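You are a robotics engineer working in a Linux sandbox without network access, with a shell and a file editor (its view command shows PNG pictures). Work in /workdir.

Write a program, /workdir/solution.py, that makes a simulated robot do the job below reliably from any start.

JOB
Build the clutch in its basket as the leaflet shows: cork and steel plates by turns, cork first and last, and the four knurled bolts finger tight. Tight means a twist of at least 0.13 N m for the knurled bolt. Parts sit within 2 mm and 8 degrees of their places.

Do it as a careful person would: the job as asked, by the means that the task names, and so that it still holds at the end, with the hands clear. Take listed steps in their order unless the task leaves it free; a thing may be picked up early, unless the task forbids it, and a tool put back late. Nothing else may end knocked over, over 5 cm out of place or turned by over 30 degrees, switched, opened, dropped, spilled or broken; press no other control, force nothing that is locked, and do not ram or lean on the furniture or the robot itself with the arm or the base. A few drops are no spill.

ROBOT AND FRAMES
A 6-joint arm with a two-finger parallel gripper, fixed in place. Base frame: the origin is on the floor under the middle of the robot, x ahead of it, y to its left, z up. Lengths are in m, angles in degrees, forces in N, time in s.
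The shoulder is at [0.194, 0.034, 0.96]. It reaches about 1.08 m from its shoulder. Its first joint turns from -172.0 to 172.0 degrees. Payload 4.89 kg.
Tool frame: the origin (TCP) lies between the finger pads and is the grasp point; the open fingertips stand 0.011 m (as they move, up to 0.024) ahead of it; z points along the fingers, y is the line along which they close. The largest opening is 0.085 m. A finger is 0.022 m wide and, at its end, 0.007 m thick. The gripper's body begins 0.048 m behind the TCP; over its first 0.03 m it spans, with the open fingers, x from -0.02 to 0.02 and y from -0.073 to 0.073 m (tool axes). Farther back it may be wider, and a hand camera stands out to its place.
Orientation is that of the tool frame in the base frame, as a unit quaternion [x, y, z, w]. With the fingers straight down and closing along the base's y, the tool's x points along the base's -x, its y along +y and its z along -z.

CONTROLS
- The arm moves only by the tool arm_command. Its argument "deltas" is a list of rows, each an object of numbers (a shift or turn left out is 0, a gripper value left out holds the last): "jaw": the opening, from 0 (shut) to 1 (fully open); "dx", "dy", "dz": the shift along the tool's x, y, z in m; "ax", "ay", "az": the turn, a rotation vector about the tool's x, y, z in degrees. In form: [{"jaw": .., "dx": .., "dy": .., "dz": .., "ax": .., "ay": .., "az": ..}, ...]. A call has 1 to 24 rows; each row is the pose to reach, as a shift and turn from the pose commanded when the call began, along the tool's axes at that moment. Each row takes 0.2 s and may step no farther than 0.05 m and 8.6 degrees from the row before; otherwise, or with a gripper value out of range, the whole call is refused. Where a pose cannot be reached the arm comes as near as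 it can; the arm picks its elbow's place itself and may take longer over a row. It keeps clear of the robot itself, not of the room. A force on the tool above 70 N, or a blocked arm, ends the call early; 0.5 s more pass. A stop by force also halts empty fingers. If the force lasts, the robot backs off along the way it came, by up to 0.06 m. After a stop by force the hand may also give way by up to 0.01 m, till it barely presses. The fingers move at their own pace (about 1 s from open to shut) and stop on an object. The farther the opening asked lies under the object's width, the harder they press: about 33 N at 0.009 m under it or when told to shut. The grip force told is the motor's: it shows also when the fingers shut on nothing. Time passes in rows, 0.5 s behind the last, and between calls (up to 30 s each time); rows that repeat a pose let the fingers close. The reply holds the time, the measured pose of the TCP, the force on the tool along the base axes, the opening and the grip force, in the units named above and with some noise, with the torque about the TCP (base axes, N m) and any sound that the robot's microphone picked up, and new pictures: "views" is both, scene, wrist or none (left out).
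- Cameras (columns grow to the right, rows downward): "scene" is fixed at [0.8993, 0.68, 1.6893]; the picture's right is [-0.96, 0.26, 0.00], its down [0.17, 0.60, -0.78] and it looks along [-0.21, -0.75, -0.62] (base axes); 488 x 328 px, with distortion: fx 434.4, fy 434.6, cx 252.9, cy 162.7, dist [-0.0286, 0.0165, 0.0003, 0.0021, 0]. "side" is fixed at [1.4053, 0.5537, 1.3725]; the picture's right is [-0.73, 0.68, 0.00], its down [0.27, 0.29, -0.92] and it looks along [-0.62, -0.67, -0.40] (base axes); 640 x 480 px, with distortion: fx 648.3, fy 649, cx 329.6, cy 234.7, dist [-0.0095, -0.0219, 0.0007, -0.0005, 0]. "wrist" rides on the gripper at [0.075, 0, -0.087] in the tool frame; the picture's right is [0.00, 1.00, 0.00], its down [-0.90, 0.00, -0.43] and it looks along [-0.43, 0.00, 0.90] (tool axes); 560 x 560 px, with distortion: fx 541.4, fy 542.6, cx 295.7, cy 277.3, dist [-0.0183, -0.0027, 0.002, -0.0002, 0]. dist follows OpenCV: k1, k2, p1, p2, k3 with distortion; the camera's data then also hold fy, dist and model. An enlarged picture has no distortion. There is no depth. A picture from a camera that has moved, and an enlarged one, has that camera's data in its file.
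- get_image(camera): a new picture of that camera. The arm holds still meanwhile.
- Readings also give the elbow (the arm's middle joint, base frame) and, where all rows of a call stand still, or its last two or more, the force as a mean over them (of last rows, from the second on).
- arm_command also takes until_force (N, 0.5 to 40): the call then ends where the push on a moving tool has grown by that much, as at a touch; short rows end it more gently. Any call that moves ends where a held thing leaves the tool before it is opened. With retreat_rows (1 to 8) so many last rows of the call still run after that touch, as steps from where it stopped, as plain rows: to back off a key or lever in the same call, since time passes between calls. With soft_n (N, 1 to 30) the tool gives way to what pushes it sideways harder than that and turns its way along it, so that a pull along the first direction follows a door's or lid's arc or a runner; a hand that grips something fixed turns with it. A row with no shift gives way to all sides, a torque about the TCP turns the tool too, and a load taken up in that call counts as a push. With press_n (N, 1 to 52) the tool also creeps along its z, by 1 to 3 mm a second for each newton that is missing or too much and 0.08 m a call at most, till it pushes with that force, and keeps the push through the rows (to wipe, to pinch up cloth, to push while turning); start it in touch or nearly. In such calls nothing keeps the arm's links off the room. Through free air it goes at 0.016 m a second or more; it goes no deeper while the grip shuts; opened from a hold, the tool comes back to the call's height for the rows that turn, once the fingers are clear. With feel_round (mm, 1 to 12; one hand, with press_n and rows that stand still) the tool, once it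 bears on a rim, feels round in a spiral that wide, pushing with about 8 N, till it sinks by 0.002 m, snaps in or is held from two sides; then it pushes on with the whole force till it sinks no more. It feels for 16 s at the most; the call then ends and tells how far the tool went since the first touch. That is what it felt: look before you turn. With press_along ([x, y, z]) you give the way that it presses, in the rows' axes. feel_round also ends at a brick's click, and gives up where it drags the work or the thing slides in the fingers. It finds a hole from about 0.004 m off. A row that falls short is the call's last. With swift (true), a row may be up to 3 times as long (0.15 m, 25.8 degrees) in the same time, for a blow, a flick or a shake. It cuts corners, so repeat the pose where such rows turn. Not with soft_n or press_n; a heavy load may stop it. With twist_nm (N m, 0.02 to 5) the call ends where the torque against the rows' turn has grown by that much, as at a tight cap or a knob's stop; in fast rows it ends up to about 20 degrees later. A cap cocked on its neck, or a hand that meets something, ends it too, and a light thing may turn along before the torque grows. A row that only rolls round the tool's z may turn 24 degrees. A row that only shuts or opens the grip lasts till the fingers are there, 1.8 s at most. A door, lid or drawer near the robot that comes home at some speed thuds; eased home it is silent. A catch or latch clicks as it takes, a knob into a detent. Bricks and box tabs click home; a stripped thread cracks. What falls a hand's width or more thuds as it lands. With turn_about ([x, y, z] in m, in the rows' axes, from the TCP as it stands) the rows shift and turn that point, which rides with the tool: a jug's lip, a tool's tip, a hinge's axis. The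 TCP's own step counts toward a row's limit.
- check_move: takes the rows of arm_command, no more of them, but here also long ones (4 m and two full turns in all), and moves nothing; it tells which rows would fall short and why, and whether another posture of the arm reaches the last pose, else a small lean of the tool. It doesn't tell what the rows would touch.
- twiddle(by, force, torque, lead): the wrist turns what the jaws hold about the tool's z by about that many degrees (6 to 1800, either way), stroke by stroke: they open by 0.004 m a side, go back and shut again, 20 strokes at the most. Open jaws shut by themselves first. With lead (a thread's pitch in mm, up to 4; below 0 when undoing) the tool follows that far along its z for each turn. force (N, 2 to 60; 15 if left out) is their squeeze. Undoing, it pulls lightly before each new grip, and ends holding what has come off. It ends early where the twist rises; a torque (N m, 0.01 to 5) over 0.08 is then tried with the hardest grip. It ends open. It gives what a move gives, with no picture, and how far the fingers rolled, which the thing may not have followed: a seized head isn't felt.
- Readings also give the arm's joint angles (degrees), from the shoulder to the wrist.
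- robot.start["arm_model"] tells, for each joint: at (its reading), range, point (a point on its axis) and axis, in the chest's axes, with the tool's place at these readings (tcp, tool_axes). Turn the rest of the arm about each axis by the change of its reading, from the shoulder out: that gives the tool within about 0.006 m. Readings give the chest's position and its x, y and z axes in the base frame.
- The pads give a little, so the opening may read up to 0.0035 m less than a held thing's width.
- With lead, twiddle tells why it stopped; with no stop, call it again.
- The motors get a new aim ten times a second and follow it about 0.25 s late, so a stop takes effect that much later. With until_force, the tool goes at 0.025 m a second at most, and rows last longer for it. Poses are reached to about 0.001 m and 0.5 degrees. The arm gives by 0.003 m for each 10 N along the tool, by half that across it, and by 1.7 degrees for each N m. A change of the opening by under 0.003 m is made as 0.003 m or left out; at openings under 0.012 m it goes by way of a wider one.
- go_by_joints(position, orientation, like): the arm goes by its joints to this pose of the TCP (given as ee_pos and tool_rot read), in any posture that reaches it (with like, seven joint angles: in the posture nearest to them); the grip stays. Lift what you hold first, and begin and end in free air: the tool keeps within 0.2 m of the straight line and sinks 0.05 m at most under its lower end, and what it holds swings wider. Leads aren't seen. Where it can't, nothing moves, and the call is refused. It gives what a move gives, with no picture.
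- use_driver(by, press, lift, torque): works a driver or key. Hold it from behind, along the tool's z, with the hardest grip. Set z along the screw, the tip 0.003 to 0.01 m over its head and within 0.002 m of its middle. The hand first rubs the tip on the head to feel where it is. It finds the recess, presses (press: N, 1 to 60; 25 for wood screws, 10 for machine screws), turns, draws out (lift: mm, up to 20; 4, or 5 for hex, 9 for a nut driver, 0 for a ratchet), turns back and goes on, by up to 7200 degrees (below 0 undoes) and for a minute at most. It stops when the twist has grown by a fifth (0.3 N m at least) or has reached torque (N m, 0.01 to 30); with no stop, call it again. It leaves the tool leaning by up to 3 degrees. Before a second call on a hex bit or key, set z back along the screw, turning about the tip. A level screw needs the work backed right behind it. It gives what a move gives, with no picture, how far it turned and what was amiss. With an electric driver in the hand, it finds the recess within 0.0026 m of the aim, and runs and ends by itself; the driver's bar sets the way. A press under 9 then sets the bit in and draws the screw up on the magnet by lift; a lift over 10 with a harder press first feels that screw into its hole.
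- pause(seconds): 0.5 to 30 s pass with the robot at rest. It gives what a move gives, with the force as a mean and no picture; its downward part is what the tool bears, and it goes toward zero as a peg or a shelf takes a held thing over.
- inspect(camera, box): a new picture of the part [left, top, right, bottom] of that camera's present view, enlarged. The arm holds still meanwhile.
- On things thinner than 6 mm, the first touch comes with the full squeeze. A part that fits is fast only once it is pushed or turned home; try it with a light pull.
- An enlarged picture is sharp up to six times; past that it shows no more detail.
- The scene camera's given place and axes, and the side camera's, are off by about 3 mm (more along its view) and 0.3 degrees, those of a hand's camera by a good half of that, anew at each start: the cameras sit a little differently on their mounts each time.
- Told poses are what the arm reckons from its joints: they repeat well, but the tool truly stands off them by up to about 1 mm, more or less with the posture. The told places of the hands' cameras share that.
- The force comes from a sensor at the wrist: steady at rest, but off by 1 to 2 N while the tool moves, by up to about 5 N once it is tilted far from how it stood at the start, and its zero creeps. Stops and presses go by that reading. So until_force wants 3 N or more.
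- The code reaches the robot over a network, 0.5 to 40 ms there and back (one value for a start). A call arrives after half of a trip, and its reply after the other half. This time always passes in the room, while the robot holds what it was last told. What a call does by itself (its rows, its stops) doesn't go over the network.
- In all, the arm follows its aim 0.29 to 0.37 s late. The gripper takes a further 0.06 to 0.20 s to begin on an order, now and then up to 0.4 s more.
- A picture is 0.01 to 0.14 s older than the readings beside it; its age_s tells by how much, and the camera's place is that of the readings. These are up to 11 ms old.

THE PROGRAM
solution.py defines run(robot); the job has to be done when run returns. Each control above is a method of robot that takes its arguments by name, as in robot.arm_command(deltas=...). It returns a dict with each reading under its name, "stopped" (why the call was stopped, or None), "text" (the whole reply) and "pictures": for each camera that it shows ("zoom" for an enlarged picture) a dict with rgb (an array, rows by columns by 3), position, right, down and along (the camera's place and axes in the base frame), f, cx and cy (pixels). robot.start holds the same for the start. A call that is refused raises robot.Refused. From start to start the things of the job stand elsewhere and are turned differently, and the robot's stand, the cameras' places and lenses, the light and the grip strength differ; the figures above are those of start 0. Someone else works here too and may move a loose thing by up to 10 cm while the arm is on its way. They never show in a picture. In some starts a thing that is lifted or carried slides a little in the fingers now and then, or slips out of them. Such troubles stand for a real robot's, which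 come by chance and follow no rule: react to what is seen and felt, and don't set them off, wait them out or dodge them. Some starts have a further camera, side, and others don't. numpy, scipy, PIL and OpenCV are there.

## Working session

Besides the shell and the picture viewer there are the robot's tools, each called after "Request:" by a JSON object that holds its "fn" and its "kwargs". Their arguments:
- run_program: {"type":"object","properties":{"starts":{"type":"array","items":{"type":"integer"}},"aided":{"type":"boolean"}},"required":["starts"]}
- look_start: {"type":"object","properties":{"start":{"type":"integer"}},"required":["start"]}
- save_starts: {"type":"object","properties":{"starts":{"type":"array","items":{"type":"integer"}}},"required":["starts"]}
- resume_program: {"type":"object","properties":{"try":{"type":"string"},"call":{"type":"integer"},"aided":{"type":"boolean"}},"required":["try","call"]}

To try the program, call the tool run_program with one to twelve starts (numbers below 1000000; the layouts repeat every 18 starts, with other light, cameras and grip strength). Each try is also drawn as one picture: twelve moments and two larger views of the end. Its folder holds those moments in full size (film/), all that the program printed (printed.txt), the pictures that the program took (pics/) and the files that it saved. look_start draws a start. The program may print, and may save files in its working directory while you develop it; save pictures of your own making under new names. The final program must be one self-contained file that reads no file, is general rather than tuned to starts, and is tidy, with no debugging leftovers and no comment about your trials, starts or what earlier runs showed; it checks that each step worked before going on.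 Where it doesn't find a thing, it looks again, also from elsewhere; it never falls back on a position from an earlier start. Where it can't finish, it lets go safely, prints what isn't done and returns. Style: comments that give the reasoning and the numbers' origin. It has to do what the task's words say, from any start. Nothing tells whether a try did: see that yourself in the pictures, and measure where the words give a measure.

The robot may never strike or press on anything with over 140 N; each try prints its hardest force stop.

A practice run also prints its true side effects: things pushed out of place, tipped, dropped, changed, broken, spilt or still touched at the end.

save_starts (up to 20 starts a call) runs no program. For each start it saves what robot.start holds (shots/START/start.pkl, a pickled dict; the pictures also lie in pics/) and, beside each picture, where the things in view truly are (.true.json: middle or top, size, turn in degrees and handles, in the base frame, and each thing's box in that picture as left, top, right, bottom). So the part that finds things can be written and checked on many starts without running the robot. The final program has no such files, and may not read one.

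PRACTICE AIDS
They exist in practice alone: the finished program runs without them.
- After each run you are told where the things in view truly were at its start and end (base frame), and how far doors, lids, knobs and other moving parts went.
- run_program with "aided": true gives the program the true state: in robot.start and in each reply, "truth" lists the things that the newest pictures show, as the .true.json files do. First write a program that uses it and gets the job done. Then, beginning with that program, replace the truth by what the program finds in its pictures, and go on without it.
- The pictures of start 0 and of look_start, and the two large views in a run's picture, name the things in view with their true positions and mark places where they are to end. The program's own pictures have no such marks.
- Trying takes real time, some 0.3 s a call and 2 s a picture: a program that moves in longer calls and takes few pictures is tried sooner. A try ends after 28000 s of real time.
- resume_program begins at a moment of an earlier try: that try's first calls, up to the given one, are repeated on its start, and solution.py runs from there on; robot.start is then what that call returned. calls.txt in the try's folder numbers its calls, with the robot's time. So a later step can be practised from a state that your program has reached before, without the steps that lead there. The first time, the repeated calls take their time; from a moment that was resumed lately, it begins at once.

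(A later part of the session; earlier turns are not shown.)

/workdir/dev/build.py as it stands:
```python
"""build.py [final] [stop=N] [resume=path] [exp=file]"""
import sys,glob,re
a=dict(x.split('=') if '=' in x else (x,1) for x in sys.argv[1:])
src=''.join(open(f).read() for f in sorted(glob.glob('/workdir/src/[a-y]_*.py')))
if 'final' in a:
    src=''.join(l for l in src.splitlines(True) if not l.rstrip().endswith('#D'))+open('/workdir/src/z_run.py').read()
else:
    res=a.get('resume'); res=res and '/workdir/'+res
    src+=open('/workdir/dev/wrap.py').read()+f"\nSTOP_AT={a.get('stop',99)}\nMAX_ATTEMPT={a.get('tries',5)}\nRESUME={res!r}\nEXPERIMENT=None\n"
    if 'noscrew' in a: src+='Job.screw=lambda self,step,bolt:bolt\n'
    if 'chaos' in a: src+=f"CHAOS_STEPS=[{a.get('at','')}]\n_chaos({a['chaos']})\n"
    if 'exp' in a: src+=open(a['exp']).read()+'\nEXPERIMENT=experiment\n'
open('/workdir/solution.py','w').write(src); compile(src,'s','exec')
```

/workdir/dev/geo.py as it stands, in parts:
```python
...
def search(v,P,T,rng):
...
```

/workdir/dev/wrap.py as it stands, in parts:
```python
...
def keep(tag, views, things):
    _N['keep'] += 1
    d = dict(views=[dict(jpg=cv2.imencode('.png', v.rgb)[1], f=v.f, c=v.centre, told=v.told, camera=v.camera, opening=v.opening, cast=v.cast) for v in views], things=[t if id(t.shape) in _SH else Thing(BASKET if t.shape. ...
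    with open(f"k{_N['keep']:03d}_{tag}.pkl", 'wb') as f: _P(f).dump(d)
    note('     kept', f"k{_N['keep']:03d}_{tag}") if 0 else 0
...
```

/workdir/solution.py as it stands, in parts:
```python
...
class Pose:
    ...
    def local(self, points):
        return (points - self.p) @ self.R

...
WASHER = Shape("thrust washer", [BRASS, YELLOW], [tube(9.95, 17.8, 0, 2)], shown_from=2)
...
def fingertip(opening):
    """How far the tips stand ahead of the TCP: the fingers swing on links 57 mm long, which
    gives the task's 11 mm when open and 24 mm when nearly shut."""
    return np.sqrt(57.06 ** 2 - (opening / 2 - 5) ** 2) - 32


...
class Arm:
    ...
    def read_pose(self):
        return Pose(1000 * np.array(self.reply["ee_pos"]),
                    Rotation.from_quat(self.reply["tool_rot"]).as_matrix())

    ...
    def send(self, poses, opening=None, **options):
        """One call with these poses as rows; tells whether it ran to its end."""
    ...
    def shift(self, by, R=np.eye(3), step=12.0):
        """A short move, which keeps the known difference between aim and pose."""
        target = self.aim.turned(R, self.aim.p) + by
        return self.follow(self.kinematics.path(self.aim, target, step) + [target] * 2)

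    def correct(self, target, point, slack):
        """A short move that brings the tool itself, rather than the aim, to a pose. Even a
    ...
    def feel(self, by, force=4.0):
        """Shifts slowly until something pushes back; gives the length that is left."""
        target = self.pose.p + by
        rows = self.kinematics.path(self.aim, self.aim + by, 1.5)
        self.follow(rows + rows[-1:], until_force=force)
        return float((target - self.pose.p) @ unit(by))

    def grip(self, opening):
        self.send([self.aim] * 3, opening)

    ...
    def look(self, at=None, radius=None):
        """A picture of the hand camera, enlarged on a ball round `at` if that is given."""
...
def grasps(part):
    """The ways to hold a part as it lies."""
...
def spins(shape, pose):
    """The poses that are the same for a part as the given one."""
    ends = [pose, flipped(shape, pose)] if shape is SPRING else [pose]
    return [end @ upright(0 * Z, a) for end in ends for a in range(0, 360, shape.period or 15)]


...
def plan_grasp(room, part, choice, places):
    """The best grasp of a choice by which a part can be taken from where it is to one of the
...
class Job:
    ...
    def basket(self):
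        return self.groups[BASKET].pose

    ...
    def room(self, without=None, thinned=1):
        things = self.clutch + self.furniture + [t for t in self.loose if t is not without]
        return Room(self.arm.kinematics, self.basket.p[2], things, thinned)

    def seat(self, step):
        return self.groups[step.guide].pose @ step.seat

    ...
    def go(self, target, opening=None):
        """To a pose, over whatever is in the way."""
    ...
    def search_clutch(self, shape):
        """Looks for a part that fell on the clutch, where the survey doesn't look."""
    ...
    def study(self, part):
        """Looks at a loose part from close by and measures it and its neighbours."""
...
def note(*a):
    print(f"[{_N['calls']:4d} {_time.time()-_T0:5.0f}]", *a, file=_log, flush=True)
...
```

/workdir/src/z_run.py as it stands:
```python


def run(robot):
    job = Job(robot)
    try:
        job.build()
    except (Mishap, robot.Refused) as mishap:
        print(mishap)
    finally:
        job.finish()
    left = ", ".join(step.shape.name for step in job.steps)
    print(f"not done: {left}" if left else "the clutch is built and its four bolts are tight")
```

Request:
{"fn": "run_program", "kwargs": {"starts": [21,22,23,24,25,26,27,29]}}

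```text
start 21: the program ran to its end; ended at 548 s after 327 calls; force stops 0; side effects: none; picture: runs/031_start21/film.png
truly, at the start (base frame, m): thrust washer middle [0.729, -0.577, 0.759], turned -139.0 degrees; clutch hub middle [0.502, -0.389, 0.764], turned -129.0 degrees; pressure plate middle [0.38, -0.715, 0.766], turned 70.0 degrees; cork plate middle [0.73, -0.207, 0.759], turned -135.0 degrees; steel plate middle [0.392, -0.533, 0.759], turned -137.0 degrees; cork plate middle [0.624, -0.313, 0.759], turned -135.0 degrees; steel plate middle [0.282, -0.635, 0.759], turned -137.0 degrees; cork plate middle [0.832, -0.309, 0.759], turned -135.0 degrees; steel plate middle [0.49, -0.638, 0.759], turned -137.0 degrees; cork plate middle [0.726, -0.415, 0.759], turned -135.0 degrees; thrust button middle [0.413, -0.843, 0.75], turned -134.0 degrees; clutch spring middle [0.961, -0.247, 0.752], turned -121.0 degrees; clutch spring middle [0.863, -0.405, 0.752], turned 117.0 degrees; clutch spring middle [0.564, -0.252, 0.752], turned 179.0 degrees; clutch spring middle [0.937, -0.069, 0.752], turned -8.0 degrees; knurled bolt middle [0.134, -0.747, 0.749], turned -59.0 degrees
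truly, at the end (base frame, m): thrust washer middle [0.597, -0.526, 0.775], turned -138.0 degrees; clutch hub middle [0.597, -0.527, 0.8], turned -135.0 degrees; pressure plate middle [0.597, -0.527, 0.806], turned 136.0 degrees; cork plate middle [0.598, -0.526, 0.796], turned -135.0 degrees; steel plate middle [0.597, -0.527, 0.784], turned -134.0 degrees; cork plate middle [0.597, -0.526, 0.791], turned -135.0 degrees; steel plate middle [0.598, -0.526, 0.789], turned -134.0 degrees; cork plate middle [0.598, -0.527, 0.781], turned -135.0 degrees; steel plate middle [0.597, -0.527, 0.794], turned -135.0 degrees; cork plate middle [0.598, -0.526, 0.786], turned -135.0 degrees; thrust button middle [0.597, -0.526, 0.813], turned -122.0 degrees; clutch spring middle [0.961, -0.247, 0.752], turned -121.0 degrees; clutch spring middle [0.863, -0.405, 0.752], turned 117.0 degrees; clutch spring middle [0.564, -0.252, 0.752], turned 179.0 degrees; clutch spring middle [0.937, -0.069, 0.752], turned -8.0 degrees; knurled bolt middle [0.134, -0.747, 0.749], turned -59.0 degrees
steel plate: forced drop
cork plate: forced drop
steps left 8

start 22: the program ran to its end; ended at 477 s after 322 calls; force stops 0; side effects: none; picture: runs/031_start22/film.png
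truly, at the start (base frame, m): thrust washer middle [0.611, 0.459, 0.759], turned -39.0 degrees; clutch hub middle [0.441, 0.234, 0.764], turned -38.0 degrees; pressure plate middle [0.786, 0.146, 0.766], turned 26.0 degrees; cork plate middle [0.246, 0.473, 0.759], turned -47.0 degrees; steel plate middle [0.579, 0.125, 0.759], turned -42.0 degrees; cork plate middle [0.349, 0.363, 0.759], turned -47.0 degrees; steel plate middle [0.691, 0.024, 0.759], turned -42.0 degrees; cork plate middle [0.352, 0.571, 0.759], turned -47.0 degrees; steel plate middle [0.675, 0.232, 0.759], turned -42.0 degrees; cork plate middle [0.454, 0.461, 0.759], turned -47.0 degrees; thrust button middle [0.863, 0.253, 0.75], turned -108.0 degrees; clutch spring middle [0.318, 0.74, 0.752], turned -11.0 degrees; clutch spring middle [0.113, 0.603, 0.752], turned -1.0 degrees; clutch spring middle [0.243, 0.65, 0.76], turned -171.0 degrees; clutch spring middle [0.192, 0.4, 0.752], turned -178.0 degrees; knurled bolt middle [0.73, -0.093, 0.749], turned -149.0 degrees
truly, at the end (base frame, m): thrust washer middle [0.562, 0.35, 0.775], turned -39.0 degrees; clutch hub middle [0.562, 0.35, 0.8], turned -45.0 degrees; pressure plate middle [0.563, 0.35, 0.806], turned 45.0 degrees; cork plate middle [0.562, 0.35, 0.796], turned -45.0 degrees; steel plate middle [0.562, 0.35, 0.794], turned -45.0 degrees; cork plate middle [0.562, 0.35, 0.791], turned -45.0 degrees; steel plate middle [0.562, 0.35, 0.784], turned -45.0 degrees; cork plate middle [0.562, 0.35, 0.781], turned -45.0 degrees; steel plate middle [0.563, 0.35, 0.789], turned -44.0 degrees; cork plate middle [0.562, 0.351, 0.786], turned -45.0 degrees; thrust button middle [0.563, 0.35, 0.813], turned -95.0 degrees; clutch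 spring middle [0.318, 0.74, 0.752], turned -11.0 degrees; clutch spring middle [0.113, 0.603, 0.752], turned -1.0 degrees; clutch spring middle [0.243, 0.65, 0.76], turned -171.0 degrees; clutch spring middle [0.192, 0.4, 0.752], turned -178.0 degrees; knurled bolt middle [0.73, -0.093, 0.749], turned -149.0 degrees
thrust button: the thrust button has been moved
steps left 8

start 23: the program ran to its end; ended at 727 s after 428 calls; force stops 0; side effects: none; picture: runs/031_start23/film.png
truly, at the start (base frame, m): thrust washer middle [0.699, -0.461, 0.759], turned -132.0 degrees; clutch hub middle [0.396, -0.309, 0.764], turned -101.0 degrees; pressure plate middle [0.351, -0.638, 0.767], turned 133.0 degrees; cork plate middle [0.66, -0.136, 0.759], turned -135.0 degrees; steel plate middle [0.313, -0.483, 0.759], turned -135.0 degrees; cork plate middle [0.554, -0.242, 0.759], turned -135.0 degrees; steel plate middle [0.207, -0.589, 0.759], turned -135.0 degrees; cork plate middle [0.762, -0.238, 0.759], turned -135.0 degrees; steel plate middle [0.415, -0.585, 0.759], turned -135.0 degrees; cork plate middle [0.656, -0.344, 0.759], turned -135.0 degrees; thrust button middle [0.33, -0.492, 0.758], turned 78.0 degrees; clutch spring middle [0.596, -0.067, 0.752], turned -125.0 degrees; clutch spring middle [0.856, -0.283, 0.752], turned -80.0 degrees; clutch spring middle [0.811, -0.465, 0.752], turned 112.0 degrees; clutch spring middle [0.766, -0.435, 0.752], turned 37.0 degrees; knurled bolt middle [0.079, -0.668, 0.749], turned -6.0 degrees
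truly, at the end (base frame, m): thrust washer middle [0.527, -0.456, 0.775], turned -147.0 degrees; clutch hub middle [0.527, -0.456, 0.8], turned -135.0 degrees; pressure plate middle [0.527, -0.456, 0.806], turned 135.0 degrees; cork plate middle [0.527, -0.456, 0.791], turned -135.0 degrees; steel plate middle [0.527, -0.456, 0.784], turned -135.0 degrees; cork plate middle [0.528, -0.456, 0.796], turned -135.0 degrees; steel plate middle [0.527, -0.456, 0.789], turned -135.0 degrees; cork plate middle [0.527, -0.456, 0.781], turned -135.0 degrees; steel plate middle [0.526, -0.456, 0.794], turned -135.0 degrees; cork plate middle [0.527, -0.456, 0.786], turned 180.0 degrees; thrust button middle [0.527, -0.456, 0.813], turned 78.0 degrees; clutch spring middle [0.596, -0.067, 0.752], turned -125.0 degrees; clutch spring middle [0.856, -0.283, 0.752], turned -80.0 degrees; clutch spring middle [0.811, -0.465, 0.752], turned 112.0 degrees; clutch spring middle [0.766, -0.435, 0.752], turned 37.0 degrees; knurled bolt middle [0.079, -0.668, 0.749], turned -6.0 degrees
hub: forced drop
cork plate: forced drop
cork plate: forced drop
pressure plate: the pressure plate has been moved
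steps left 8

start 24: the program ran to its end; ended at 367 s after 188 calls; force stops 0; side effects: none; picture: runs/031_start24/film.png
truly, at the start (base frame, m): thrust washer middle [0.672, -0.542, 0.759], turned -135.0 degrees; clutch hub middle [0.414, -0.407, 0.764], turned 35.0 degrees; pressure plate middle [0.315, -0.683, 0.764], turned 112.0 degrees; cork plate middle [0.66, -0.207, 0.759], turned -135.0 degrees; steel plate middle [0.313, -0.554, 0.759], turned -135.0 degrees; cork plate middle [0.554, -0.313, 0.759], turned -135.0 degrees; steel plate middle [0.207, -0.66, 0.759], turned -135.0 degrees; cork plate middle [0.762, -0.309, 0.759], turned -135.0 degrees; steel plate middle [0.415, -0.655, 0.759], turned -135.0 degrees; cork plate middle [0.656, -0.415, 0.759], turned -135.0 degrees; thrust button middle [0.641, -0.668, 0.75], turned -59.0 degrees; clutch spring middle [0.742, -0.018, 0.752], turned 119.0 degrees; clutch spring middle [0.683, -0.071, 0.752], turned -134.0 degrees; clutch spring middle [0.807, -0.414, 0.752], turned -81.0 degrees; clutch spring middle [0.866, -0.15, 0.752], turned 20.0 degrees; knurled bolt middle [0.093, -0.649, 0.749], turned 168.0 degrees
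truly, at the end (base frame, m): thrust washer middle [0.556, -0.529, 0.775], turned -150.0 degrees; clutch hub middle [0.414, -0.407, 0.764], turned 35.0 degrees; pressure plate middle [0.315, -0.683, 0.764], turned 112.0 degrees; cork plate middle [0.66, -0.207, 0.759], turned -135.0 degrees; steel plate middle [0.313, -0.554, 0.759], turned -135.0 degrees; cork plate middle [0.554, -0.313, 0.759], turned -135.0 degrees; steel plate middle [0.207, -0.66, 0.759], turned -135.0 degrees; cork plate middle [0.762, -0.309, 0.759], turned -135.0 degrees; steel plate middle [0.415, -0.655, 0.759], turned -135.0 degrees; cork plate middle [0.656, -0.415, 0.759], turned -135.0 degrees; thrust button middle [0.641, -0.668, 0.75], turned -59.0 degrees; clutch spring middle [0.742, -0.018, 0.752], turned 119.0 degrees; clutch spring middle [0.683, -0.071, 0.752], turned -134.0 degrees; clutch spring middle [0.807, -0.414, 0.752], turned -81.0 degrees; clutch spring middle [0.866, -0.15, 0.752], turned 20.0 degrees; knurled bolt middle [0.093, -0.649, 0.749], turned 168.0 degrees
thrust washer: forced drop
thrust washer: the fingers missed the thrust washer
thrust washer: the fingers missed the thrust washer
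thrust washer: the fingers missed the thrust washer
steps left 19

start 25: the program ran to its end; ended at 944 s after 534 calls; force stops 0; side effects: none; picture: runs/031_start25/film.png
truly, at the start (base frame, m): thrust washer middle [0.634, -0.523, 0.759], turned -143.0 degrees; clutch hub middle [0.436, -0.36, 0.764], turned -69.0 degrees; pressure plate middle [0.337, -0.7, 0.763], turned -15.0 degrees; cork plate middle [0.66, -0.136, 0.759], turned -135.0 degrees; steel plate middle [0.304, -0.472, 0.759], turned -135.0 degrees; cork plate middle [0.554, -0.242, 0.759], turned -135.0 degrees; steel plate middle [0.198, -0.578, 0.759], turned -135.0 degrees; cork plate middle [0.762, -0.238, 0.759], turned -135.0 degrees; steel plate middle [0.406, -0.573, 0.759], turned -135.0 degrees; cork plate middle [0.656, -0.344, 0.759], turned -135.0 degrees; thrust button middle [0.331, -0.398, 0.75], turned 148.0 degrees; clutch spring middle [0.73, 0.053, 0.752], turned 54.0 degrees; clutch spring middle [0.858, -0.279, 0.752], turned -68.0 degrees; clutch spring middle [0.728, -0.033, 0.76], turned -74.0 degrees; clutch spring middle [0.895, -0.118, 0.752], turned -30.0 degrees; knurled bolt middle [0.058, -0.656, 0.749], turned -37.0 degrees
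truly, at the end (base frame, m): thrust washer middle [0.527, -0.457, 0.775], turned -143.0 degrees; clutch hub middle [0.527, -0.456, 0.8], turned -45.0 degrees; pressure plate middle [0.527, -0.456, 0.806], turned 45.0 degrees; cork plate middle [0.526, -0.456, 0.796], turned -135.0 degrees; steel plate middle [0.527, -0.456, 0.789], turned -135.0 degrees; cork plate middle [0.526, -0.456, 0.786], turned -135.0 degrees; steel plate middle [0.527, -0.456, 0.784], turned -135.0 degrees; cork plate middle [0.527, -0.456, 0.781], turned -135.0 degrees; steel plate middle [0.527, -0.457, 0.794], turned -135.0 degrees; cork plate middle [0.528, -0.456, 0.791], turned -135.0 degrees; thrust button middle [0.527, -0.456, 0.813], turned -147.0 degrees; clutch spring middle [0.73, 0.053, 0.752], turned 54.0 degrees; clutch spring middle [0.858, -0.279, 0.752], turned -68.0 degrees; clutch spring middle [0.728, -0.033, 0.76], turned -74.0 degrees; clutch spring middle [0.895, -0.118, 0.752], turned -30.0 degrees; knurled bolt middle [0.058, -0.656, 0.749], turned -37.0 degrees
hub: forced drop
hub: no hub found
hub: no hub found
steel plate: forced drop
pressure plate: forced drop
thrust button: forced drop
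steps left 8

start 26: the program ran to its end; ended at 368 s after 189 calls; force stops 0; side effects: none; picture: runs/031_start26/film.png
truly, at the start (base frame, m): thrust washer middle [0.66, -0.472, 0.759], turned -127.0 degrees; clutch hub middle [0.402, -0.355, 0.764], turned -127.0 degrees; pressure plate middle [0.355, -0.71, 0.758], turned -124.0 degrees; cork plate middle [0.637, -0.134, 0.759], turned -133.0 degrees; steel plate middle [0.301, -0.456, 0.759], turned -135.0 degrees; cork plate middle [0.534, -0.242, 0.759], turned -133.0 degrees; steel plate middle [0.195, -0.563, 0.759], turned -135.0 degrees; cork plate middle [0.742, -0.233, 0.759], turned -133.0 degrees; steel plate middle [0.403, -0.558, 0.759], turned -135.0 degrees; cork plate middle [0.639, -0.342, 0.759], turned -133.0 degrees; thrust button middle [0.336, -0.546, 0.758], turned 31.0 degrees; clutch spring middle [0.476, -0.176, 0.752], turned -136.0 degrees; clutch spring middle [0.744, 0.059, 0.752], turned -85.0 degrees; clutch spring middle [0.905, -0.074, 0.752], turned -43.0 degrees; clutch spring middle [0.859, -0.346, 0.752], turned -173.0 degrees; knurled bolt middle [0.082, -0.685, 0.749], turned 94.0 degrees
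truly, at the end (base frame, m): thrust washer middle [0.559, -0.45, 0.775], turned -139.0 degrees; clutch hub middle [0.402, -0.355, 0.764], turned -127.0 degrees; pressure plate middle [0.355, -0.71, 0.758], turned -124.0 degrees; cork plate middle [0.637, -0.134, 0.759], turned -133.0 degrees; steel plate middle [0.301, -0.456, 0.759], turned -135.0 degrees; cork plate middle [0.534, -0.242, 0.759], turned -133.0 degrees; steel plate middle [0.195, -0.563, 0.759], turned -135.0 degrees; cork plate middle [0.742, -0.233, 0.759], turned -133.0 degrees; steel plate middle [0.403, -0.558, 0.759], turned -135.0 degrees; cork plate middle [0.639, -0.342, 0.759], turned -133.0 degrees; thrust button middle [0.336, -0.546, 0.758], turned 31.0 degrees; clutch spring middle [0.476, -0.176, 0.752], turned -136.0 degrees; clutch spring middle [0.744, 0.059, 0.752], turned -85.0 degrees; clutch spring middle [0.905, -0.074, 0.752], turned -43.0 degrees; clutch spring middle [0.859, -0.346, 0.752], turned -173.0 degrees; knurled bolt middle [0.082, -0.685, 0.749], turned 94.0 degrees
thrust washer: forced drop
thrust washer: the fingers missed the thrust washer
thrust washer: the fingers missed the thrust washer
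thrust washer: the fingers missed the thrust washer
steps left 19

start 27: the program ran to its end; ended at 557 s after 366 calls; force stops 0; side effects: none; picture: runs/031_start27/film.png
truly, at the start (base frame, m): thrust washer middle [0.736, -0.404, 0.759], turned -135.0 degrees; clutch hub middle [0.472, -0.286, 0.764], turned 39.0 degrees; pressure plate middle [0.382, -0.581, 0.766], turned 53.0 degrees; cork plate middle [0.714, -0.052, 0.759], turned -134.0 degrees; steel plate middle [0.377, -0.403, 0.759], turned -132.0 degrees; cork plate middle [0.609, -0.16, 0.759], turned -134.0 degrees; steel plate middle [0.276, -0.514, 0.759], turned -132.0 degrees; cork plate middle [0.817, -0.152, 0.759], turned -134.0 degrees; steel plate middle [0.483, -0.5, 0.759], turned -132.0 degrees; cork plate middle [0.713, -0.26, 0.759], turned -134.0 degrees; thrust button middle [0.729, -0.329, 0.75], turned 3.0 degrees; clutch spring middle [0.868, 0.037, 0.752], turned -157.0 degrees; clutch spring middle [0.833, -0.305, 0.752], turned -94.0 degrees; clutch spring middle [0.914, -0.187, 0.752], turned -37.0 degrees; clutch spring middle [0.934, 0.092, 0.752], turned -5.0 degrees; knurled bolt middle [0.148, -0.576, 0.757], turned 94.0 degrees
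truly, at the end (base frame, m): thrust washer middle [0.598, -0.385, 0.775], turned -135.0 degrees; clutch hub middle [0.598, -0.385, 0.8], turned 46.0 degrees; pressure plate middle [0.598, -0.385, 0.806], turned 46.0 degrees; cork plate middle [0.597, -0.385, 0.796], turned -135.0 degrees; steel plate middle [0.598, -0.385, 0.794], turned -134.0 degrees; cork plate middle [0.598, -0.386, 0.786], turned -135.0 degrees; steel plate middle [0.598, -0.385, 0.784], turned -134.0 degrees; cork plate middle [0.598, -0.385, 0.781], turned -135.0 degrees; steel plate middle [0.598, -0.385, 0.789], turned -134.0 degrees; cork plate middle [0.597, -0.385, 0.791], turned -135.0 degrees; thrust button middle [0.598, -0.385, 0.813], turned 133.0 degrees; clutch spring middle [0.868, 0.037, 0.752], turned -157.0 degrees; clutch spring middle [0.833, -0.305, 0.752], turned -94.0 degrees; clutch spring middle [0.914, -0.187, 0.752], turned -37.0 degrees; clutch spring middle [0.934, 0.092, 0.752], turned -5.0 degrees; knurled bolt middle [0.148, -0.576, 0.757], turned 94.0 degrees
pressure plate: forced drop
thrust button: a move ended early (stopped in row 5: the held thing left the tool; the commanded pose is now the measured one)
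steps left 8

start 29: the program ran to its end; ended at 702 s after 437 calls; force stops 0; side effects: none; picture: runs/031_start29/film.png
truly, at the start (base frame, m): thrust washer middle [0.665, -0.474, 0.759], turned -135.0 degrees; clutch hub middle [0.401, -0.31, 0.764], turned -99.0 degrees; pressure plate middle [0.297, -0.595, 0.764], turned 144.0 degrees; cork plate middle [0.66, -0.136, 0.759], turned -135.0 degrees; steel plate middle [0.296, -0.46, 0.759], turned -136.0 degrees; cork plate middle [0.554, -0.243, 0.759], turned -135.0 degrees; steel plate middle [0.188, -0.564, 0.759], turned -136.0 degrees; cork plate middle [0.762, -0.238, 0.759], turned -135.0 degrees; steel plate middle [0.396, -0.564, 0.759], turned -136.0 degrees; cork plate middle [0.655, -0.344, 0.759], turned -135.0 degrees; thrust button middle [0.708, -0.525, 0.75], turned -15.0 degrees; clutch spring middle [0.495, -0.178, 0.752], turned 55.0 degrees; clutch spring middle [0.894, -0.194, 0.752], turned 138.0 degrees; clutch spring middle [0.75, 0.004, 0.752], turned 83.0 degrees; clutch spring middle [0.673, -0.007, 0.752], turned -19.0 degrees; knurled bolt middle [0.066, -0.656, 0.749], turned 141.0 degrees
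truly, at the end (base frame, m): thrust washer middle [0.527, -0.457, 0.775], turned -151.0 degrees; clutch hub middle [0.527, -0.456, 0.8], turned -135.0 degrees; pressure plate middle [0.527, -0.457, 0.806], turned 135.0 degrees; cork plate middle [0.527, -0.456, 0.791], turned -135.0 degrees; steel plate middle [0.527, -0.457, 0.789], turned -135.0 degrees; cork plate middle [0.527, -0.456, 0.796], turned -135.0 degrees; steel plate middle [0.527, -0.457, 0.784], turned -134.0 degrees; cork plate middle [0.527, -0.456, 0.781], turned -135.0 degrees; steel plate middle [0.526, -0.457, 0.794], turned -135.0 degrees; cork plate middle [0.527, -0.456, 0.786], turned -135.0 degrees; thrust button middle [0.527, -0.457, 0.813], turned -30.0 degrees; clutch spring middle [0.495, -0.178, 0.752], turned 55.0 degrees; clutch spring middle [0.894, -0.194, 0.752], turned 138.0 degrees; clutch spring middle [0.75, 0.004, 0.752], turned 83.0 degrees; clutch spring middle [0.673, -0.007, 0.752], turned -19.0 degrees; knurled bolt middle [0.066, -0.656, 0.749], turned 141.0 degrees
steel plate: a move ended early (stopped in row 4: the held thing left the tool; the commanded pose is now the measured one)
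cork plate: forced drop
pressure plate: forced drop
steps left 8
```

```bash
cd /workdir && tail -n 32 runs/031_start24/log.txt | cut -c1-170; tail -n 12 runs/031_start26/log.txt | cut -c1-170; grep -n -B1 -A1 "fallen\|MISHAP" runs/031_start25/log.txt | cut -c1-150 | head -50; grep -B6 "MISHAP.*moved" runs/031_start2[23]/log.txt | cut -c1-170
```

```text
[ 172   537]    pressure plate [ 318. -683.  739.] 0.96 [ 316. -684.  758.] 0.59
[ 172   539]    pressure plate [ 304. -731.  739.] 0.25 [ 316. -720.  763.] 0.11
[ 172   542]    pressure plate [ 363. -706.  739.] 0.24 [ 357. -697.  763.] 0.07
[ 172   542]    hub [ 416. -406.  739.] 0.98 [ 415. -406.  763.] 0.65
[ 172   543]    cork plate [ 657. -414.  739.] 1.0 [ 657. -414.  758.] 0.63
[ 172   543]    cork plate [ 762. -308.  739.] 0.99 [ 763. -308.  757.] 0.71
[ 172   544]    cork plate [ 555. -312.  739.] 0.99 [ 555. -312.  758.] 0.62
[ 172   544]    cork plate [ 660. -206.  739.] 0.98 [ 661. -206.  758.] 0.62
[ 172   545]    steel plate [ 315. -553.  739.] 1.0 [ 315. -553.  757.] 0.94
[ 172   545]    steel plate [ 209. -659.  739.] 1.0 [ 209. -659.  757.] 0.9
[ 172   546]    steel plate [ 417. -655.  739.] 0.99 [ 417. -655.  757.] 0.89
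[ 172   546]    thrust washer [ 804. -422.  739.] 0.38 [ 810. -417.  750.] 0.16
[ 172   547]    thrust washer [ 818. -411.  739.] 0.35 [ 809. -415.  748.] 0.15
[ 172   547]    thrust washer [ 870. -140.  739.] 0.33 [ 866. -146.  763.] 0.23
[ 172   548]    spring [ 808. -415.  739.] 0.97 [ 808. -413.  752.] 0.95
[ 172   549]    spring [ 867. -149.  739.] 0.95 [ 867. -149.  752.] 0.89
[ 172   550]    spring [744. -18. 739.] 0.65 [743. -16. 750.] 0.79
[ 172   550]    spring [684. -71. 739.] 0.56 [684. -71. 752.] 0.93
[ 172   551]    bolt [ 155. -818.  739.] 0.99 [ 155. -817.  766.] 0.91
[ 172   552]    bolt [ 250. -867.  739.] 0.98 [ 246. -864.  749.] 0.75
[ 172   553]    bolt [  95. -814.  739.] 0.96 [  97. -821.  749.] 0.82
[ 172   554]    bolt [ 101. -651.  739.] 0.9 [  95. -648.  749.] 0.84
[ 172   555]    thrust button [ 646. -671.  739.] 1.0 [ 643. -669.  752.] 0.64
[ 172   555] survey 12 furniture 6 missing {'thrust washer': 1}
[ 176   596]   fallen thrust washer 0.93 [-20.5 -20.6  33.9] tilt 3
[ 180   617]   study thrust washer 0.95 [ 557.3 -525.4  774.1] [0.1 0.3 0.7] tilt 1.5
[ 180   617]    grasp cost 15.9 of 720
[ 183   627]   hover 0.89 [-0.2  -0.23 -0.05] lean 0 spread 4.5
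[ 186   636]   SHORT [-1.59545581 -0.13334467  3.76997063] [-57.26833545  43.6825074   82.22474995 125.90798577  89.99104353 122.63782771] None
[ 186   636]   gripped 0.0 of 35.6 short -2.5 [-0.7, 2.1, 8.8] 21.7
[ 188   643] MISHAP the fingers missed the thrust washer k 18
[ 188   643] END steps left 19 clock 367.3 cpu 134 MB 283
[ 174   564]    bolt [ 147. -784.  739.] 0.33 [ 152. -796.  747.] 0.77
[ 174   566]    thrust button [ 335. -546.  739.] 1.0 [ 336. -548.  757.] 0.57
[ 174   566] survey 12 furniture 6 missing {'thrust washer': 1}
[ 178   610]   fallen thrust washer 0.93 [-21.5 -25.1  33.4] tilt 1
[ 182   629]   study thrust washer 0.94 [ 559.1 -453.6  772.2] [-0.   0.1  0.2] tilt 0.9
[ 182   629]    grasp cost 21.7 of 720
[ 184   632]   hover 0.78 [0.26 0.29 0.01] lean 0 spread 4.5
[ 187   642]   SHORT [ 1.00111219 -0.06683707  4.73685292] [-53.6826252   38.48257706  92.43411746 130.92793571  89.99791305 -59.4647811 ] None
[ 187   642]   gripped 0.0 of 35.6 short -3.4 [0.3, 1.4, 10.2] 19.8
[ 189   649]   SHORT [-0.1  0.3 -4.3] [-53.60414299  36.91270585  91.94827175 129.11527489  90.03081078 -59.4491567 ] None
[ 189   649] MISHAP the fingers missed the thrust washer k 18
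[ 189   649] END steps left 19 clock 368.1 cpu 138 MB 289
41-[  75   230]   DROPPED hub [42. -1.  0.]
42:[  75   230] MISHAP forced drop k 8
43-[  79   237]   seat 0.11 [ 0.14 -0.36 -0.98] [ 1.  -1.   0.6]
--
71-[ 104   298] survey 12 furniture 6 missing {'hub': 1}
72:[ 108   385]   fallen hub 0.18 [41.  -4.4 76.1] tilt 16
73:[ 108   385] MISHAP no hub found k 11
74-[ 112   417]   seat 0.11 [ 0.42 -0.2  -0.63] [ 0.9 -0.3 -0.9]
--
100-[ 137   481] survey 12 furniture 6 missing {'hub': 1}
101:[ 141   579]   fallen hub 0.21 [42.  -1.7 54.2] tilt 6
102:[ 141   579] MISHAP no hub found k 14
103-[ 145   614]   seat 0.11 [ 0.19 -0.1  -1.05] [ 0.8 -0.2 -0.7]
--
130-[ 170   679] survey 12 furniture 6 missing {'hub': 1}
131:[ 174   757]   fallen hub 0.74 [40.9 -1.1 91.1] tilt 0
132-[ 178   787]   study hub 0.75 [ 498.1 -427.   831.2] [0.1 0.  0.2] tilt 0.1
--
204-[ 324  1180]   DROPPED steel plate [ 0. 20. -0.]
205:[ 324  1180] MISHAP forced drop k 49
206-[ 328  1185]   seat 0 [ 0.03 -0.52 -1.36] [-1.1  0.4  0.7]
--
219-[ 354  1237] survey 12 furniture 6 missing {'steel plate': 1}
220:[ 358  1274]   fallen steel plate 0.57 [-0.2 58.1 38.8] tilt 48
221-[ 362  1301]   study steel plate 0.65 [ 485.1 -498.   779. ] [-0.2 -0.2  0.1] tilt 48.8
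--
247-[ 415  1472]   DROPPED pressure plate [-4. 27.  0.]
248:[ 415  1472] MISHAP forced drop k 64
249-[ 419  1478]   seat 0.09 [ 0.15  0.04 -3.37] [ 0.4 -1.4 -0.5]
--
276-[ 479  1668]   DROPPED thrust button [7. 4. 0.]
277:[ 479  1668] MISHAP forced drop k 73
278-[ 483  1674]   seat 0.4 [ 2.06  1.79 -0.85] [-0.7  0.7  0. ]
--
287-[ 508  1724] survey 12 furniture 6 missing {'thrust button': 1}
288:[ 512  1744]   fallen thrust button 0.83 [ 6.   3.5 84.5] tilt 1
289-[ 516  1754]   study thrust button 0.85 [ 519.2 -454.5  824.2] [-0.2  0.2 -0.1] tilt 0.7
runs/031_start22/log.txt-[ 257   729]   end 0.3 drop 0 True [0.0, -0.3, 0.6]
runs/031_start22/log.txt-[ 263   747]   seat 0.93 [-0.73  0.14  0.11] [-0.1  0.  -0.3]
runs/031_start22/log.txt-[ 263   747] == step 10 thrust button k51 clock 379
runs/031_start22/log.txt-[ 267   755]   study thrust button 0.76 [863.2 254.3 749.7] [-0.1 -0.2 -0.3] tilt 1.5
runs/031_start22/log.txt-[ 267   757]    grasp cost 4.1 of 10920
runs/031_start22/log.txt-[ 269   764]   hover 0.0 [-0.42 -0.31  0.  ] lean 0 spread 4.5
runs/031_start22/log.txt:[ 269   764] MISHAP the thrust button has been moved k 53
--
runs/031_start23/log.txt-[ 341  1076]   end 7.0 drop 16.4 False [0.4, -0.5, -0.2]
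runs/031_start23/log.txt-[ 347  1088]   seat 0.9 [-0.64 -0.42 -0.74] [ 0.2 -0.  -0.1]
runs/031_start23/log.txt-[ 347  1088] == step 9 pressure plate k57 clock 595
runs/031_start23/log.txt-[ 351  1094]   study pressure plate 0.78 [ 472.3 -705.8  746.2] [ 0.3 -0.   0. ] tilt 0.2
runs/031_start23/log.txt-[ 351  1094]    grasp cost 0.6 of 28
runs/031_start23/log.txt-[ 354  1106]   hover 0.01 [-0.61  1.43  0.  ] lean 0 spread 4.5
runs/031_start23/log.txt:[ 354  1106] MISHAP the pressure plate has been moved k 59
```

```bash
cd /workdir && grep -h "gripped\|SHORT\|study\|grasp cost" runs/031_start24/log.txt runs/031_start26/log.txt | cut -c1-120; grep -h "gripped" runs/0[23]*/log.txt | awk '{s=$0; sub(/.*short /,"",s); split(s,a," "); if (a[1]>0.15 || a[1]<-0.15) print}' | cut -c1-100 | head -40; cat runs/031_start24/calls.txt | sed -n 100,116p | cut -c1-200
```

```text
[  45   136]   study thrust washer 0.94 [ 673.8 -540.8  757.4] [ 0.1  0.1 -0.2] tilt 1.7
[  45   137]    grasp cost 1.1 of 720
[  51   152]   gripped 35.5 of 35.6 short 0.0 [-0.2, 0.0, 0.1] 32.3
[  92   292]   study thrust washer 0.92 [ 556.5 -528.6  772.8] [ 0.1  0.4 -0.7] tilt 2.0
[  92   293]    grasp cost 20.7 of 720
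[  97   306]   SHORT [-0.56560743 -1.29482355  4.41396861] [-57.41876634  44.00411095  81.75738773 125.76221863  89.9879
[  97   306]   gripped 0.0 of 35.6 short -3.4 [-1.0, 1.4, 9.6] 22.7
[  99   312]   SHORT [-1.1  0.6 -4.2] [-57.51616658  42.61111685  81.25504557 124.0268423   89.97845147 -47.76037464] No
[ 136   452]   study thrust washer 0.95 [ 557.4 -525.3  774.1] [0.4 0.1 1. ] tilt 1.6
[ 136   453]    grasp cost 16.0 of 720
[ 141   474]   gripped 0.0 of 35.6 short -2.5 [-1.0, 1.2, 8.0] 7.7
[ 180   617]   study thrust washer 0.95 [ 557.3 -525.4  774.1] [0.1 0.3 0.7] tilt 1.5
[ 180   617]    grasp cost 15.9 of 720
[ 186   636]   SHORT [-1.59545581 -0.13334467  3.76997063] [-57.26833545  43.6825074   82.22474995 125.90798577  89.9910
[ 186   636]   gripped 0.0 of 35.6 short -2.5 [-0.7, 2.1, 8.8] 21.7
[  45   149]   study thrust washer 0.92 [ 659.7 -472.1  756.4] [ 0.2  0.3 -0.4] tilt 1.0
[  45   149]    grasp cost 1.1 of 720
[  50   160]   gripped 35.6 of 35.6 short 0.0 [0.4, 0.3, 0.9] 29.2
[  90   298]   study thrust washer 0.94 [ 558.7 -458.1  772.7] [0.  0.3 1. ] tilt 1.8
[  90   299]    grasp cost 16.2 of 720
[  96   317]   SHORT [0.88559563 0.43604737 4.61547228] [-54.00430733  38.72478585  91.9459382  130.66389275  90.0153134
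[  96   317]   gripped 0.0 of 35.6 short -2.5 [-1.0, 2.6, 10.4] 20.5
[  98   323]   SHORT [-0.4  0.1 -4.4] [-53.9012487   37.09593086  91.39013707 128.57865823  90.06751486 126.09869675] No
[ 136   467]   study thrust washer 0.93 [ 558.7 -455.4  772.9] [0.  0.2 1.2] tilt 1.8
[ 136   467]    grasp cost 16.5 of 720
[ 142   484]   gripped 0.0 of 35.6 short -2.5 [0.0, 1.2, 9.5] 20.3
[ 182   629]   study thrust washer 0.94 [ 559.1 -453.6  772.2] [-0.   0.1  0.2] tilt 0.9
[ 182   629]    grasp cost 21.7 of 720
[ 187   642]   SHORT [ 1.00111219 -0.06683707  4.73685292] [-53.6826252   38.48257706  92.43411746 130.92793571  89.9979
[ 187   642]   gripped 0.0 of 35.6 short -3.4 [0.3, 1.4, 10.2] 19.8
[ 189   649]   SHORT [-0.1  0.3 -4.3] [-53.60414299  36.91270585  91.94827175 129.11527489  90.03081078 -59.4491567 ] No
[  97   306]   gripped 0.0 of 35.6 short -3.4 [-1.0, 1.4, 9.6] 22.7
[ 141   474]   gripped 0.0 of 35.6 short -2.5 [-1.0, 1.2, 8.0] 7.7
[ 186   636]   gripped 0.0 of 35.6 short -2.5 [-0.7, 2.1, 8.8] 21.7
[  96   317]   gripped 0.0 of 35.6 short -2.5 [-1.0, 2.6, 10.4] 20.5
[ 142   484]   gripped 0.0 of 35.6 short -2.5 [0.0, 1.2, 9.5] 20.3
[ 187   642]   gripped 0.0 of 35.6 short -3.4 [0.3, 1.4, 10.2] 19.8
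100 181.3 s arm_command
101 181.3 s inspect
102 183.6 s arm_command
103 183.7 s inspect
104 187.1 s arm_command
105 188.9 s arm_command
106 189.0 s get_image
107 191.2 s arm_command
108 191.3 s get_image
109 193.1 s arm_command
110 193.2 s get_image
111 194.8 s arm_command
112 194.9 s get_image
113 196.7 s arm_command
114 196.8 s get_image
115 198.8 s arm_command
116 198.9 s get_image
```

```bash
cd /workdir && ls runs/031_start24/cp* && cat > dev/x_washer.py <<'EOF'
def experiment(job):
    arm=job.arm
    job.search_clutch(WASHER); part=job.loose[-1]
    for back in (2.2,1.7,1.3,2.7):
        job.study(part)
        grasp,spread=plan_grasp(job.room(part),part,grasps(part),spins(WASHER,job.seat(job.steps[0])+4*Z))
        tool=part.pose@grasp.tool
        job.go(tool+15*Z,grasp.width+2*spread); arm.look(part.centre,30)
        arm.correct(part.pose@grasp.tool+6*Z,Z*fingertip(grasp.width),1.5)
        left=arm.feel(-16*Z)
        tip=lambda: job.basket.local(arm.read_pose()(Z*fingertip(arm.opening)))[2].round(2)
        note('touch',left,arm.reply['stopped'],arm.reply['contact_force'],'tip',tip(),arm.opening)
        arm.send([arm.aim+3.5*Z,arm.aim+back*Z,arm.aim+back*Z])
        note('back',back,arm.reply['contact_force'],'tip',tip())
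        arm.grip(0); note('grip',arm.opening,arm.reply['contact_force'],'tip',tip(),arm.reply['grasp_force'])
        if arm.opening>30:
            arm.shift(3*Z); note('lifted',arm.opening); arm.shift(-2.5*Z)
        arm.grip(44); arm.shift(30*Z)
EOF
python3 dev/build.py resume=runs/031_start24/$(basename $(ls runs/031_start24/cp* | sed -n 2p)) exp=dev/x_washer.py; grep RESUME= solution.py
```

```text
runs/031_start24/cp0041.pkl
runs/031_start24/cp0054.pkl
runs/031_start24/cp0099.pkl
runs/031_start24/cp0143.pkl
runs/031_start24/cp0188.pkl
RESUME='/workdir/runs/031_start24/cp0054.pkl'
```

Request:
{"fn": "resume_program", "kwargs": {"try": "031_start24", "call": 54}}

```text
start 24: the program ran to its end; ended at 204 s after 55 calls; force stops 0; side effects: none; picture: runs/032_start24/film.png
truly, at the start (base frame, m): thrust washer middle [0.672, -0.542, 0.759], turned -135.0 degrees; clutch hub middle [0.414, -0.407, 0.764], turned 35.0 degrees; pressure plate middle [0.315, -0.683, 0.764], turned 112.0 degrees; cork plate middle [0.66, -0.207, 0.759], turned -135.0 degrees; steel plate middle [0.313, -0.554, 0.759], turned -135.0 degrees; cork plate middle [0.554, -0.313, 0.759], turned -135.0 degrees; steel plate middle [0.207, -0.66, 0.759], turned -135.0 degrees; cork plate middle [0.762, -0.309, 0.759], turned -135.0 degrees; steel plate middle [0.415, -0.655, 0.759], turned -135.0 degrees; cork plate middle [0.656, -0.415, 0.759], turned -135.0 degrees; thrust button middle [0.641, -0.668, 0.75], turned -59.0 degrees; clutch spring middle [0.742, -0.018, 0.752], turned 119.0 degrees; clutch spring middle [0.683, -0.071, 0.752], turned -134.0 degrees; clutch spring middle [0.807, -0.414, 0.752], turned -81.0 degrees; clutch spring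 middle [0.866, -0.15, 0.752], turned 20.0 degrees; knurled bolt middle [0.093, -0.649, 0.749], turned 168.0 degrees
truly, at the end (base frame, m): thrust washer middle [0.555, -0.539, 0.775], turned -150.0 degrees; clutch hub middle [0.414, -0.407, 0.764], turned 35.0 degrees; pressure plate middle [0.315, -0.683, 0.764], turned 112.0 degrees; cork plate middle [0.66, -0.207, 0.759], turned -135.0 degrees; steel plate middle [0.313, -0.554, 0.759], turned -135.0 degrees; cork plate middle [0.554, -0.313, 0.759], turned -135.0 degrees; steel plate middle [0.207, -0.66, 0.759], turned -135.0 degrees; cork plate middle [0.762, -0.309, 0.759], turned -135.0 degrees; steel plate middle [0.415, -0.655, 0.759], turned -135.0 degrees; cork plate middle [0.656, -0.415, 0.759], turned -135.0 degrees; thrust button middle [0.641, -0.668, 0.75], turned -59.0 degrees; clutch spring middle [0.742, -0.018, 0.752], turned 119.0 degrees; clutch spring middle [0.683, -0.071, 0.752], turned -134.0 degrees; clutch spring middle [0.807, -0.414, 0.752], turned -81.0 degrees; clutch spring middle [0.866, -0.15, 0.752], turned 20.0 degrees; knurled bolt middle [0.093, -0.649, 0.749], turned 168.0 degrees
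steps left 19
```

```bash
cd /workdir && cut -c1-150 runs/032_start24/log.txt
```

```text
[  58   135]   fallen thrust washer 0.94 [-22.4 -17.6  34.2] tilt 2
[  62   163]   study thrust washer 0.94 [ 555.9 -528.9  773.9] [-0.4  0.3  0.1] tilt 1.1
[  62   163]    grasp cost 17.1 of 720
[  66   174] touch 7.375771163947547 stopped in row 9: the force on the tool changed by as much as was asked; the commanded pose now lies on the row's
[  67   175] back 2.2 [-0.1, -0.3, 0.0] tip 35.29
[  68   180] grip 0.0 [-0.8, -0.4, 3.7] tip 34.93 21.6
[  74   193]   study thrust washer 0.95 [ 556.4 -530.1  773.7] [ 0.5 -1.2 -0.2] tilt 0.9
[  74   194]    grasp cost 18.1 of 720
[  79   209] touch 7.467204581082228 stopped in row 8: the force on the tool changed by as much as was asked; the commanded pose now lies on the row's
[  80   210] back 1.7 [-0.1, -0.6, -0.2] tip 35.59
[  81   214] grip 0.0 [0.6, 1.0, 4.6] tip 34.93 22.2
[  87   228]   study thrust washer 0.95 [ 556.4 -530.6  774.1] [-0.  -0.5  0.4] tilt 1.2
[  87   228]    grasp cost 16.3 of 720
[  92   243] touch 6.966218419996721 stopped in row 10: the force on the tool changed by as much as was asked; the commanded pose now lies on the row'
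[  93   244] back 1.3 [0.5, -0.2, 0.2] tip 34.19
[  94   249] grip 0.0 [0.0, -0.1, 5.7] tip 34.93 22.1
[ 100   262]   study thrust washer 0.95 [ 557.1 -530.7  774.4] [ 0.7 -0.2  0.3] tilt 2.0
[ 100   263]    grasp cost 15.9 of 720
[ 105   276] touch 7.854601201703531 stopped in row 9: the force on the tool changed by as much as was asked; the commanded pose now lies on the row's
[ 106   278] back 2.7 [0.0, -0.5, 0.2] tip 36.74
[ 107   283] grip 0.0 [-0.2, 0.8, 3.0] tip 34.93 22.3
[ 109   289] END steps left 19 clock 204.4 cpu 26 MB 211
```

```bash
cd /workdir && grep touch runs/032_start24/log.txt | sed 's/stopped in.*line//' | rev | cut -c1-60 | rev; python3 - <<'EOF'
import glob,re
for f in sorted(glob.glob('/workdir/runs/*/log.txt')):
    L=open(f).read().splitlines()
    for i,l in enumerate(L):
        m=re.search(r'  study (thrust washer|steel plate|cork plate) \S+ \[\s*(\S+)\s+(\S+)\s+(\S+?)\s*\]',l)
        if m and float(m[4])<745:
            nxt=[x[12:100] for x in L[i+1:i+12] if 'gripped' in x or 'MISHAP' in x or 'grasp cost' in x][:2]
            print(f[14:25],l[12:110],nxt)
EOF
```

```text
bash: rev: command not found
bash: rev: command not found
```

```bash
cd /workdir && grep touch runs/032_start24/log.txt | sed 's/stopped in.*\[/[/' ; grep -A45 "held thing" runs/031_start29/log.txt | grep -v "^\[[ 0-9]*\]    [a-z]" | cut -c1-130 | head -30; grep -h "held thing left" runs/0[12]*/printed.txt | cut -c1-30 | sort | uniq -c; grep -h "set down" runs/*/log.txt | cut -c13-60 | sort | cut -d' ' -f4-6 | uniq -c
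```

```text
[  66   174] touch 7.375771163947547 [0.2, 0.0, -0.4] tip 33.49 45.199999999999996
[  79   209] touch 7.467204581082228 [-0.1, -0.3, 0.4] tip 33.39 45.199999999999996
[  92   243] touch 6.966218419996721 [-0.5, -0.2, 0.0] tip 33.29 45.199999999999996
[ 105   276] touch 7.854601201703531 [-0.2, -1.0, 0.3] tip 33.54 44.900000000000006
[ 165   469]   STOPPED arm_command stopped in row 4: the held thing left the tool; the commanded pose is now the measured one
[ 165   469]   SHORT [-191.06531064    1.48661601   -5.26804404] [-63.02872692  28.85809447  97.08965125 125.79667881  89.90983441
[ 165   469] MISHAP a move ended early (stopped in row 4: the held thing left the tool; the commanded pose is now the measured one
[ 169   476]   seat 0 [ 0.08 -0.38 -1.34] [-1.3 -0.3  0.3]
[ 195   545] survey 12 furniture 6 missing {}
[ 199   564]   study steel plate 0.95 [ 293.7 -463.   757.5] [ 0.3 -0.  -0.2] tilt 0.1
[ 202   572]   hover 0.92 [-0.41  0.49  0.05] lean 0 spread 4.5
[ 205   580]   gripped 14.5 of 14.1 short 0.0 [0.2, 0.3, 0.8] 34.1
[ 208   593]   load 0.84 moved [-0.25 -0.1   0.  ] [-0.  -0.2  0. ]
[ 208   593]   aim [ 0.1   0.16 49.7 ] [ 0.1 -0.1 -0.3]
[ 210   597]   load 0.76 moved [-0.01  0.07 -0.1 ] [-0.1  0.1 -0.1]
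[ 210   597]   aim [-0.28 -0.71 28.94] [-0.1 -0.  -0.1]
[ 212   604]   end 23.4 drop 23.4 False [0.2, -0.1, 0.0]
[ 218   617]   seat 0.96 [-0.54  0.31  0.01] [-0.  -0.   0.1]
[ 218   617] == step 6 cork plate k35 clock 333
[ 222   624]   study cork plate 0.78 [ 661.3 -137.1  757.7] [ 0.6 -0.4 -0.3] tilt 0.1
[ 224   630]   hover 0.78 [-0.38  0.19  0.09] lean 0 spread 4.5
[ 227   639]   gripped 18.3 of 18.5 short 0.0 [-0.1, -0.2, 0.6] 33.2
[ 230   654]   load 0.76 moved [-0.33  0.04 -0.35] [ 0.4  0.3 -0.3]
[ 230   654]   aim [ 0.62 -0.97 47.75] [-0.1  0.4  0.2]
[ 232   660]   load 0.76 moved [ 0.13  0.11 -0.29] [-0.4 -0.2 -0.1]
[ 232   660]   aim [ 0.08  0.81 26.99] [ 0.1 -0.   0.3]
[ 234   670]   end 13.0 drop 21.4 False [0.0, -0.1, 0.6]
[ 240   682]   seat 0.9 [-0.26 -0.72 -0.89] [0.1 0.  0. ]
[ 240   682] == step 7 steel plate k40 clock 365
[ 244   689]   study steel plate 0.93 [ 396.7 -564.1  757.6] [-0.1  0.1  0.7] tilt 0.2
[ 248   696]   study pressure plate 0.79 [ 298.5 -594.9  762.9] [ 0.9 -0.3  0.7] tilt 9.8
      1 cork plate: a move ended early
      1 spring: a move ended early (st
      2 steel plate: a move ended earl
     10 set down bolt
     11 set down pressure
      1 set down spring
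     18 set down thrust
```

```bash
cd /workdir && cat > dev/x_washer.py <<'EOF'
def experiment(job):
    arm=job.arm
    job.search_clutch(WASHER); part=job.loose[-1]
    for back in (0.0,0.6,-1.0):
        job.study(part)
        grasp,spread=plan_grasp(job.room(part),part,grasps(part),spins(WASHER,job.seat(job.steps[0])+4*Z))
        tool=part.pose@grasp.tool
        job.go(tool+15*Z,grasp.width+5); arm.look(part.centre,30)
        arm.correct(part.pose@grasp.tool+6*Z,Z*fingertip(grasp.width),1.5)
        left=arm.feel(-16*Z)
        tip=lambda: job.basket.local(arm.read_pose()(Z*fingertip(arm.opening)))[2].round(2)
        st=lambda *a: note(*a,'open',round(arm.opening,1),arm.reply['contact_force'],'tip',tip(),'grip',arm.reply['grasp_force'])
        st('touch')
        arm.send([arm.aim+back*Z]*2); st('back',back)
        for w in 37.5,34.4,31,26:
            arm.grip(w); st('  grip',w)
            keep('x',[arm.look(part.centre,30)],[part])
            if arm.opening<33: break
            if w==34.4:
                arm.shift(4*Z); st('  lifted'); keep('x',[arm.look(part.centre,30)],[part]); arm.shift(-4*Z)
        arm.grip(44); arm.shift(30*Z)
EOF
python3 dev/build.py resume=runs/031_start24/cp0054.pkl exp=dev/x_washer.py
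```

```text
(no output)
```

Request:
{"fn": "resume_program", "kwargs": {"try": "031_start24", "call": 54}}

```text
start 24: the program ran to its end; ended at 182 s after 64 calls; force stops 0; side effects: none; picture: runs/033_start24/film.png
truly, at the start (base frame, m): thrust washer middle [0.672, -0.542, 0.759], turned -135.0 degrees; clutch hub middle [0.414, -0.407, 0.764], turned 35.0 degrees; pressure plate middle [0.315, -0.683, 0.764], turned 112.0 degrees; cork plate middle [0.66, -0.207, 0.759], turned -135.0 degrees; steel plate middle [0.313, -0.554, 0.759], turned -135.0 degrees; cork plate middle [0.554, -0.313, 0.759], turned -135.0 degrees; steel plate middle [0.207, -0.66, 0.759], turned -135.0 degrees; cork plate middle [0.762, -0.309, 0.759], turned -135.0 degrees; steel plate middle [0.415, -0.655, 0.759], turned -135.0 degrees; cork plate middle [0.656, -0.415, 0.759], turned -135.0 degrees; thrust button middle [0.641, -0.668, 0.75], turned -59.0 degrees; clutch spring middle [0.742, -0.018, 0.752], turned 119.0 degrees; clutch spring middle [0.683, -0.071, 0.752], turned -134.0 degrees; clutch spring middle [0.807, -0.414, 0.752], turned -81.0 degrees; clutch spring middle [0.866, -0.15, 0.752], turned 20.0 degrees; knurled bolt middle [0.093, -0.649, 0.749], turned 168.0 degrees
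truly, at the end (base frame, m): thrust washer middle [0.555, -0.529, 0.775], turned -150.0 degrees; clutch hub middle [0.414, -0.407, 0.764], turned 35.0 degrees; pressure plate middle [0.315, -0.683, 0.764], turned 112.0 degrees; cork plate middle [0.66, -0.207, 0.759], turned -135.0 degrees; steel plate middle [0.313, -0.554, 0.759], turned -135.0 degrees; cork plate middle [0.554, -0.313, 0.759], turned -135.0 degrees; steel plate middle [0.207, -0.66, 0.759], turned -135.0 degrees; cork plate middle [0.762, -0.309, 0.759], turned -135.0 degrees; steel plate middle [0.415, -0.655, 0.759], turned -135.0 degrees; cork plate middle [0.656, -0.415, 0.759], turned -135.0 degrees; thrust button middle [0.641, -0.668, 0.75], turned -59.0 degrees; clutch spring middle [0.742, -0.018, 0.752], turned 119.0 degrees; clutch spring middle [0.683, -0.071, 0.752], turned -134.0 degrees; clutch spring middle [0.807, -0.414, 0.752], turned -81.0 degrees; clutch spring middle [0.866, -0.15, 0.752], turned 20.0 degrees; knurled bolt middle [0.093, -0.649, 0.749], turned 168.0 degrees
steps left 19
```

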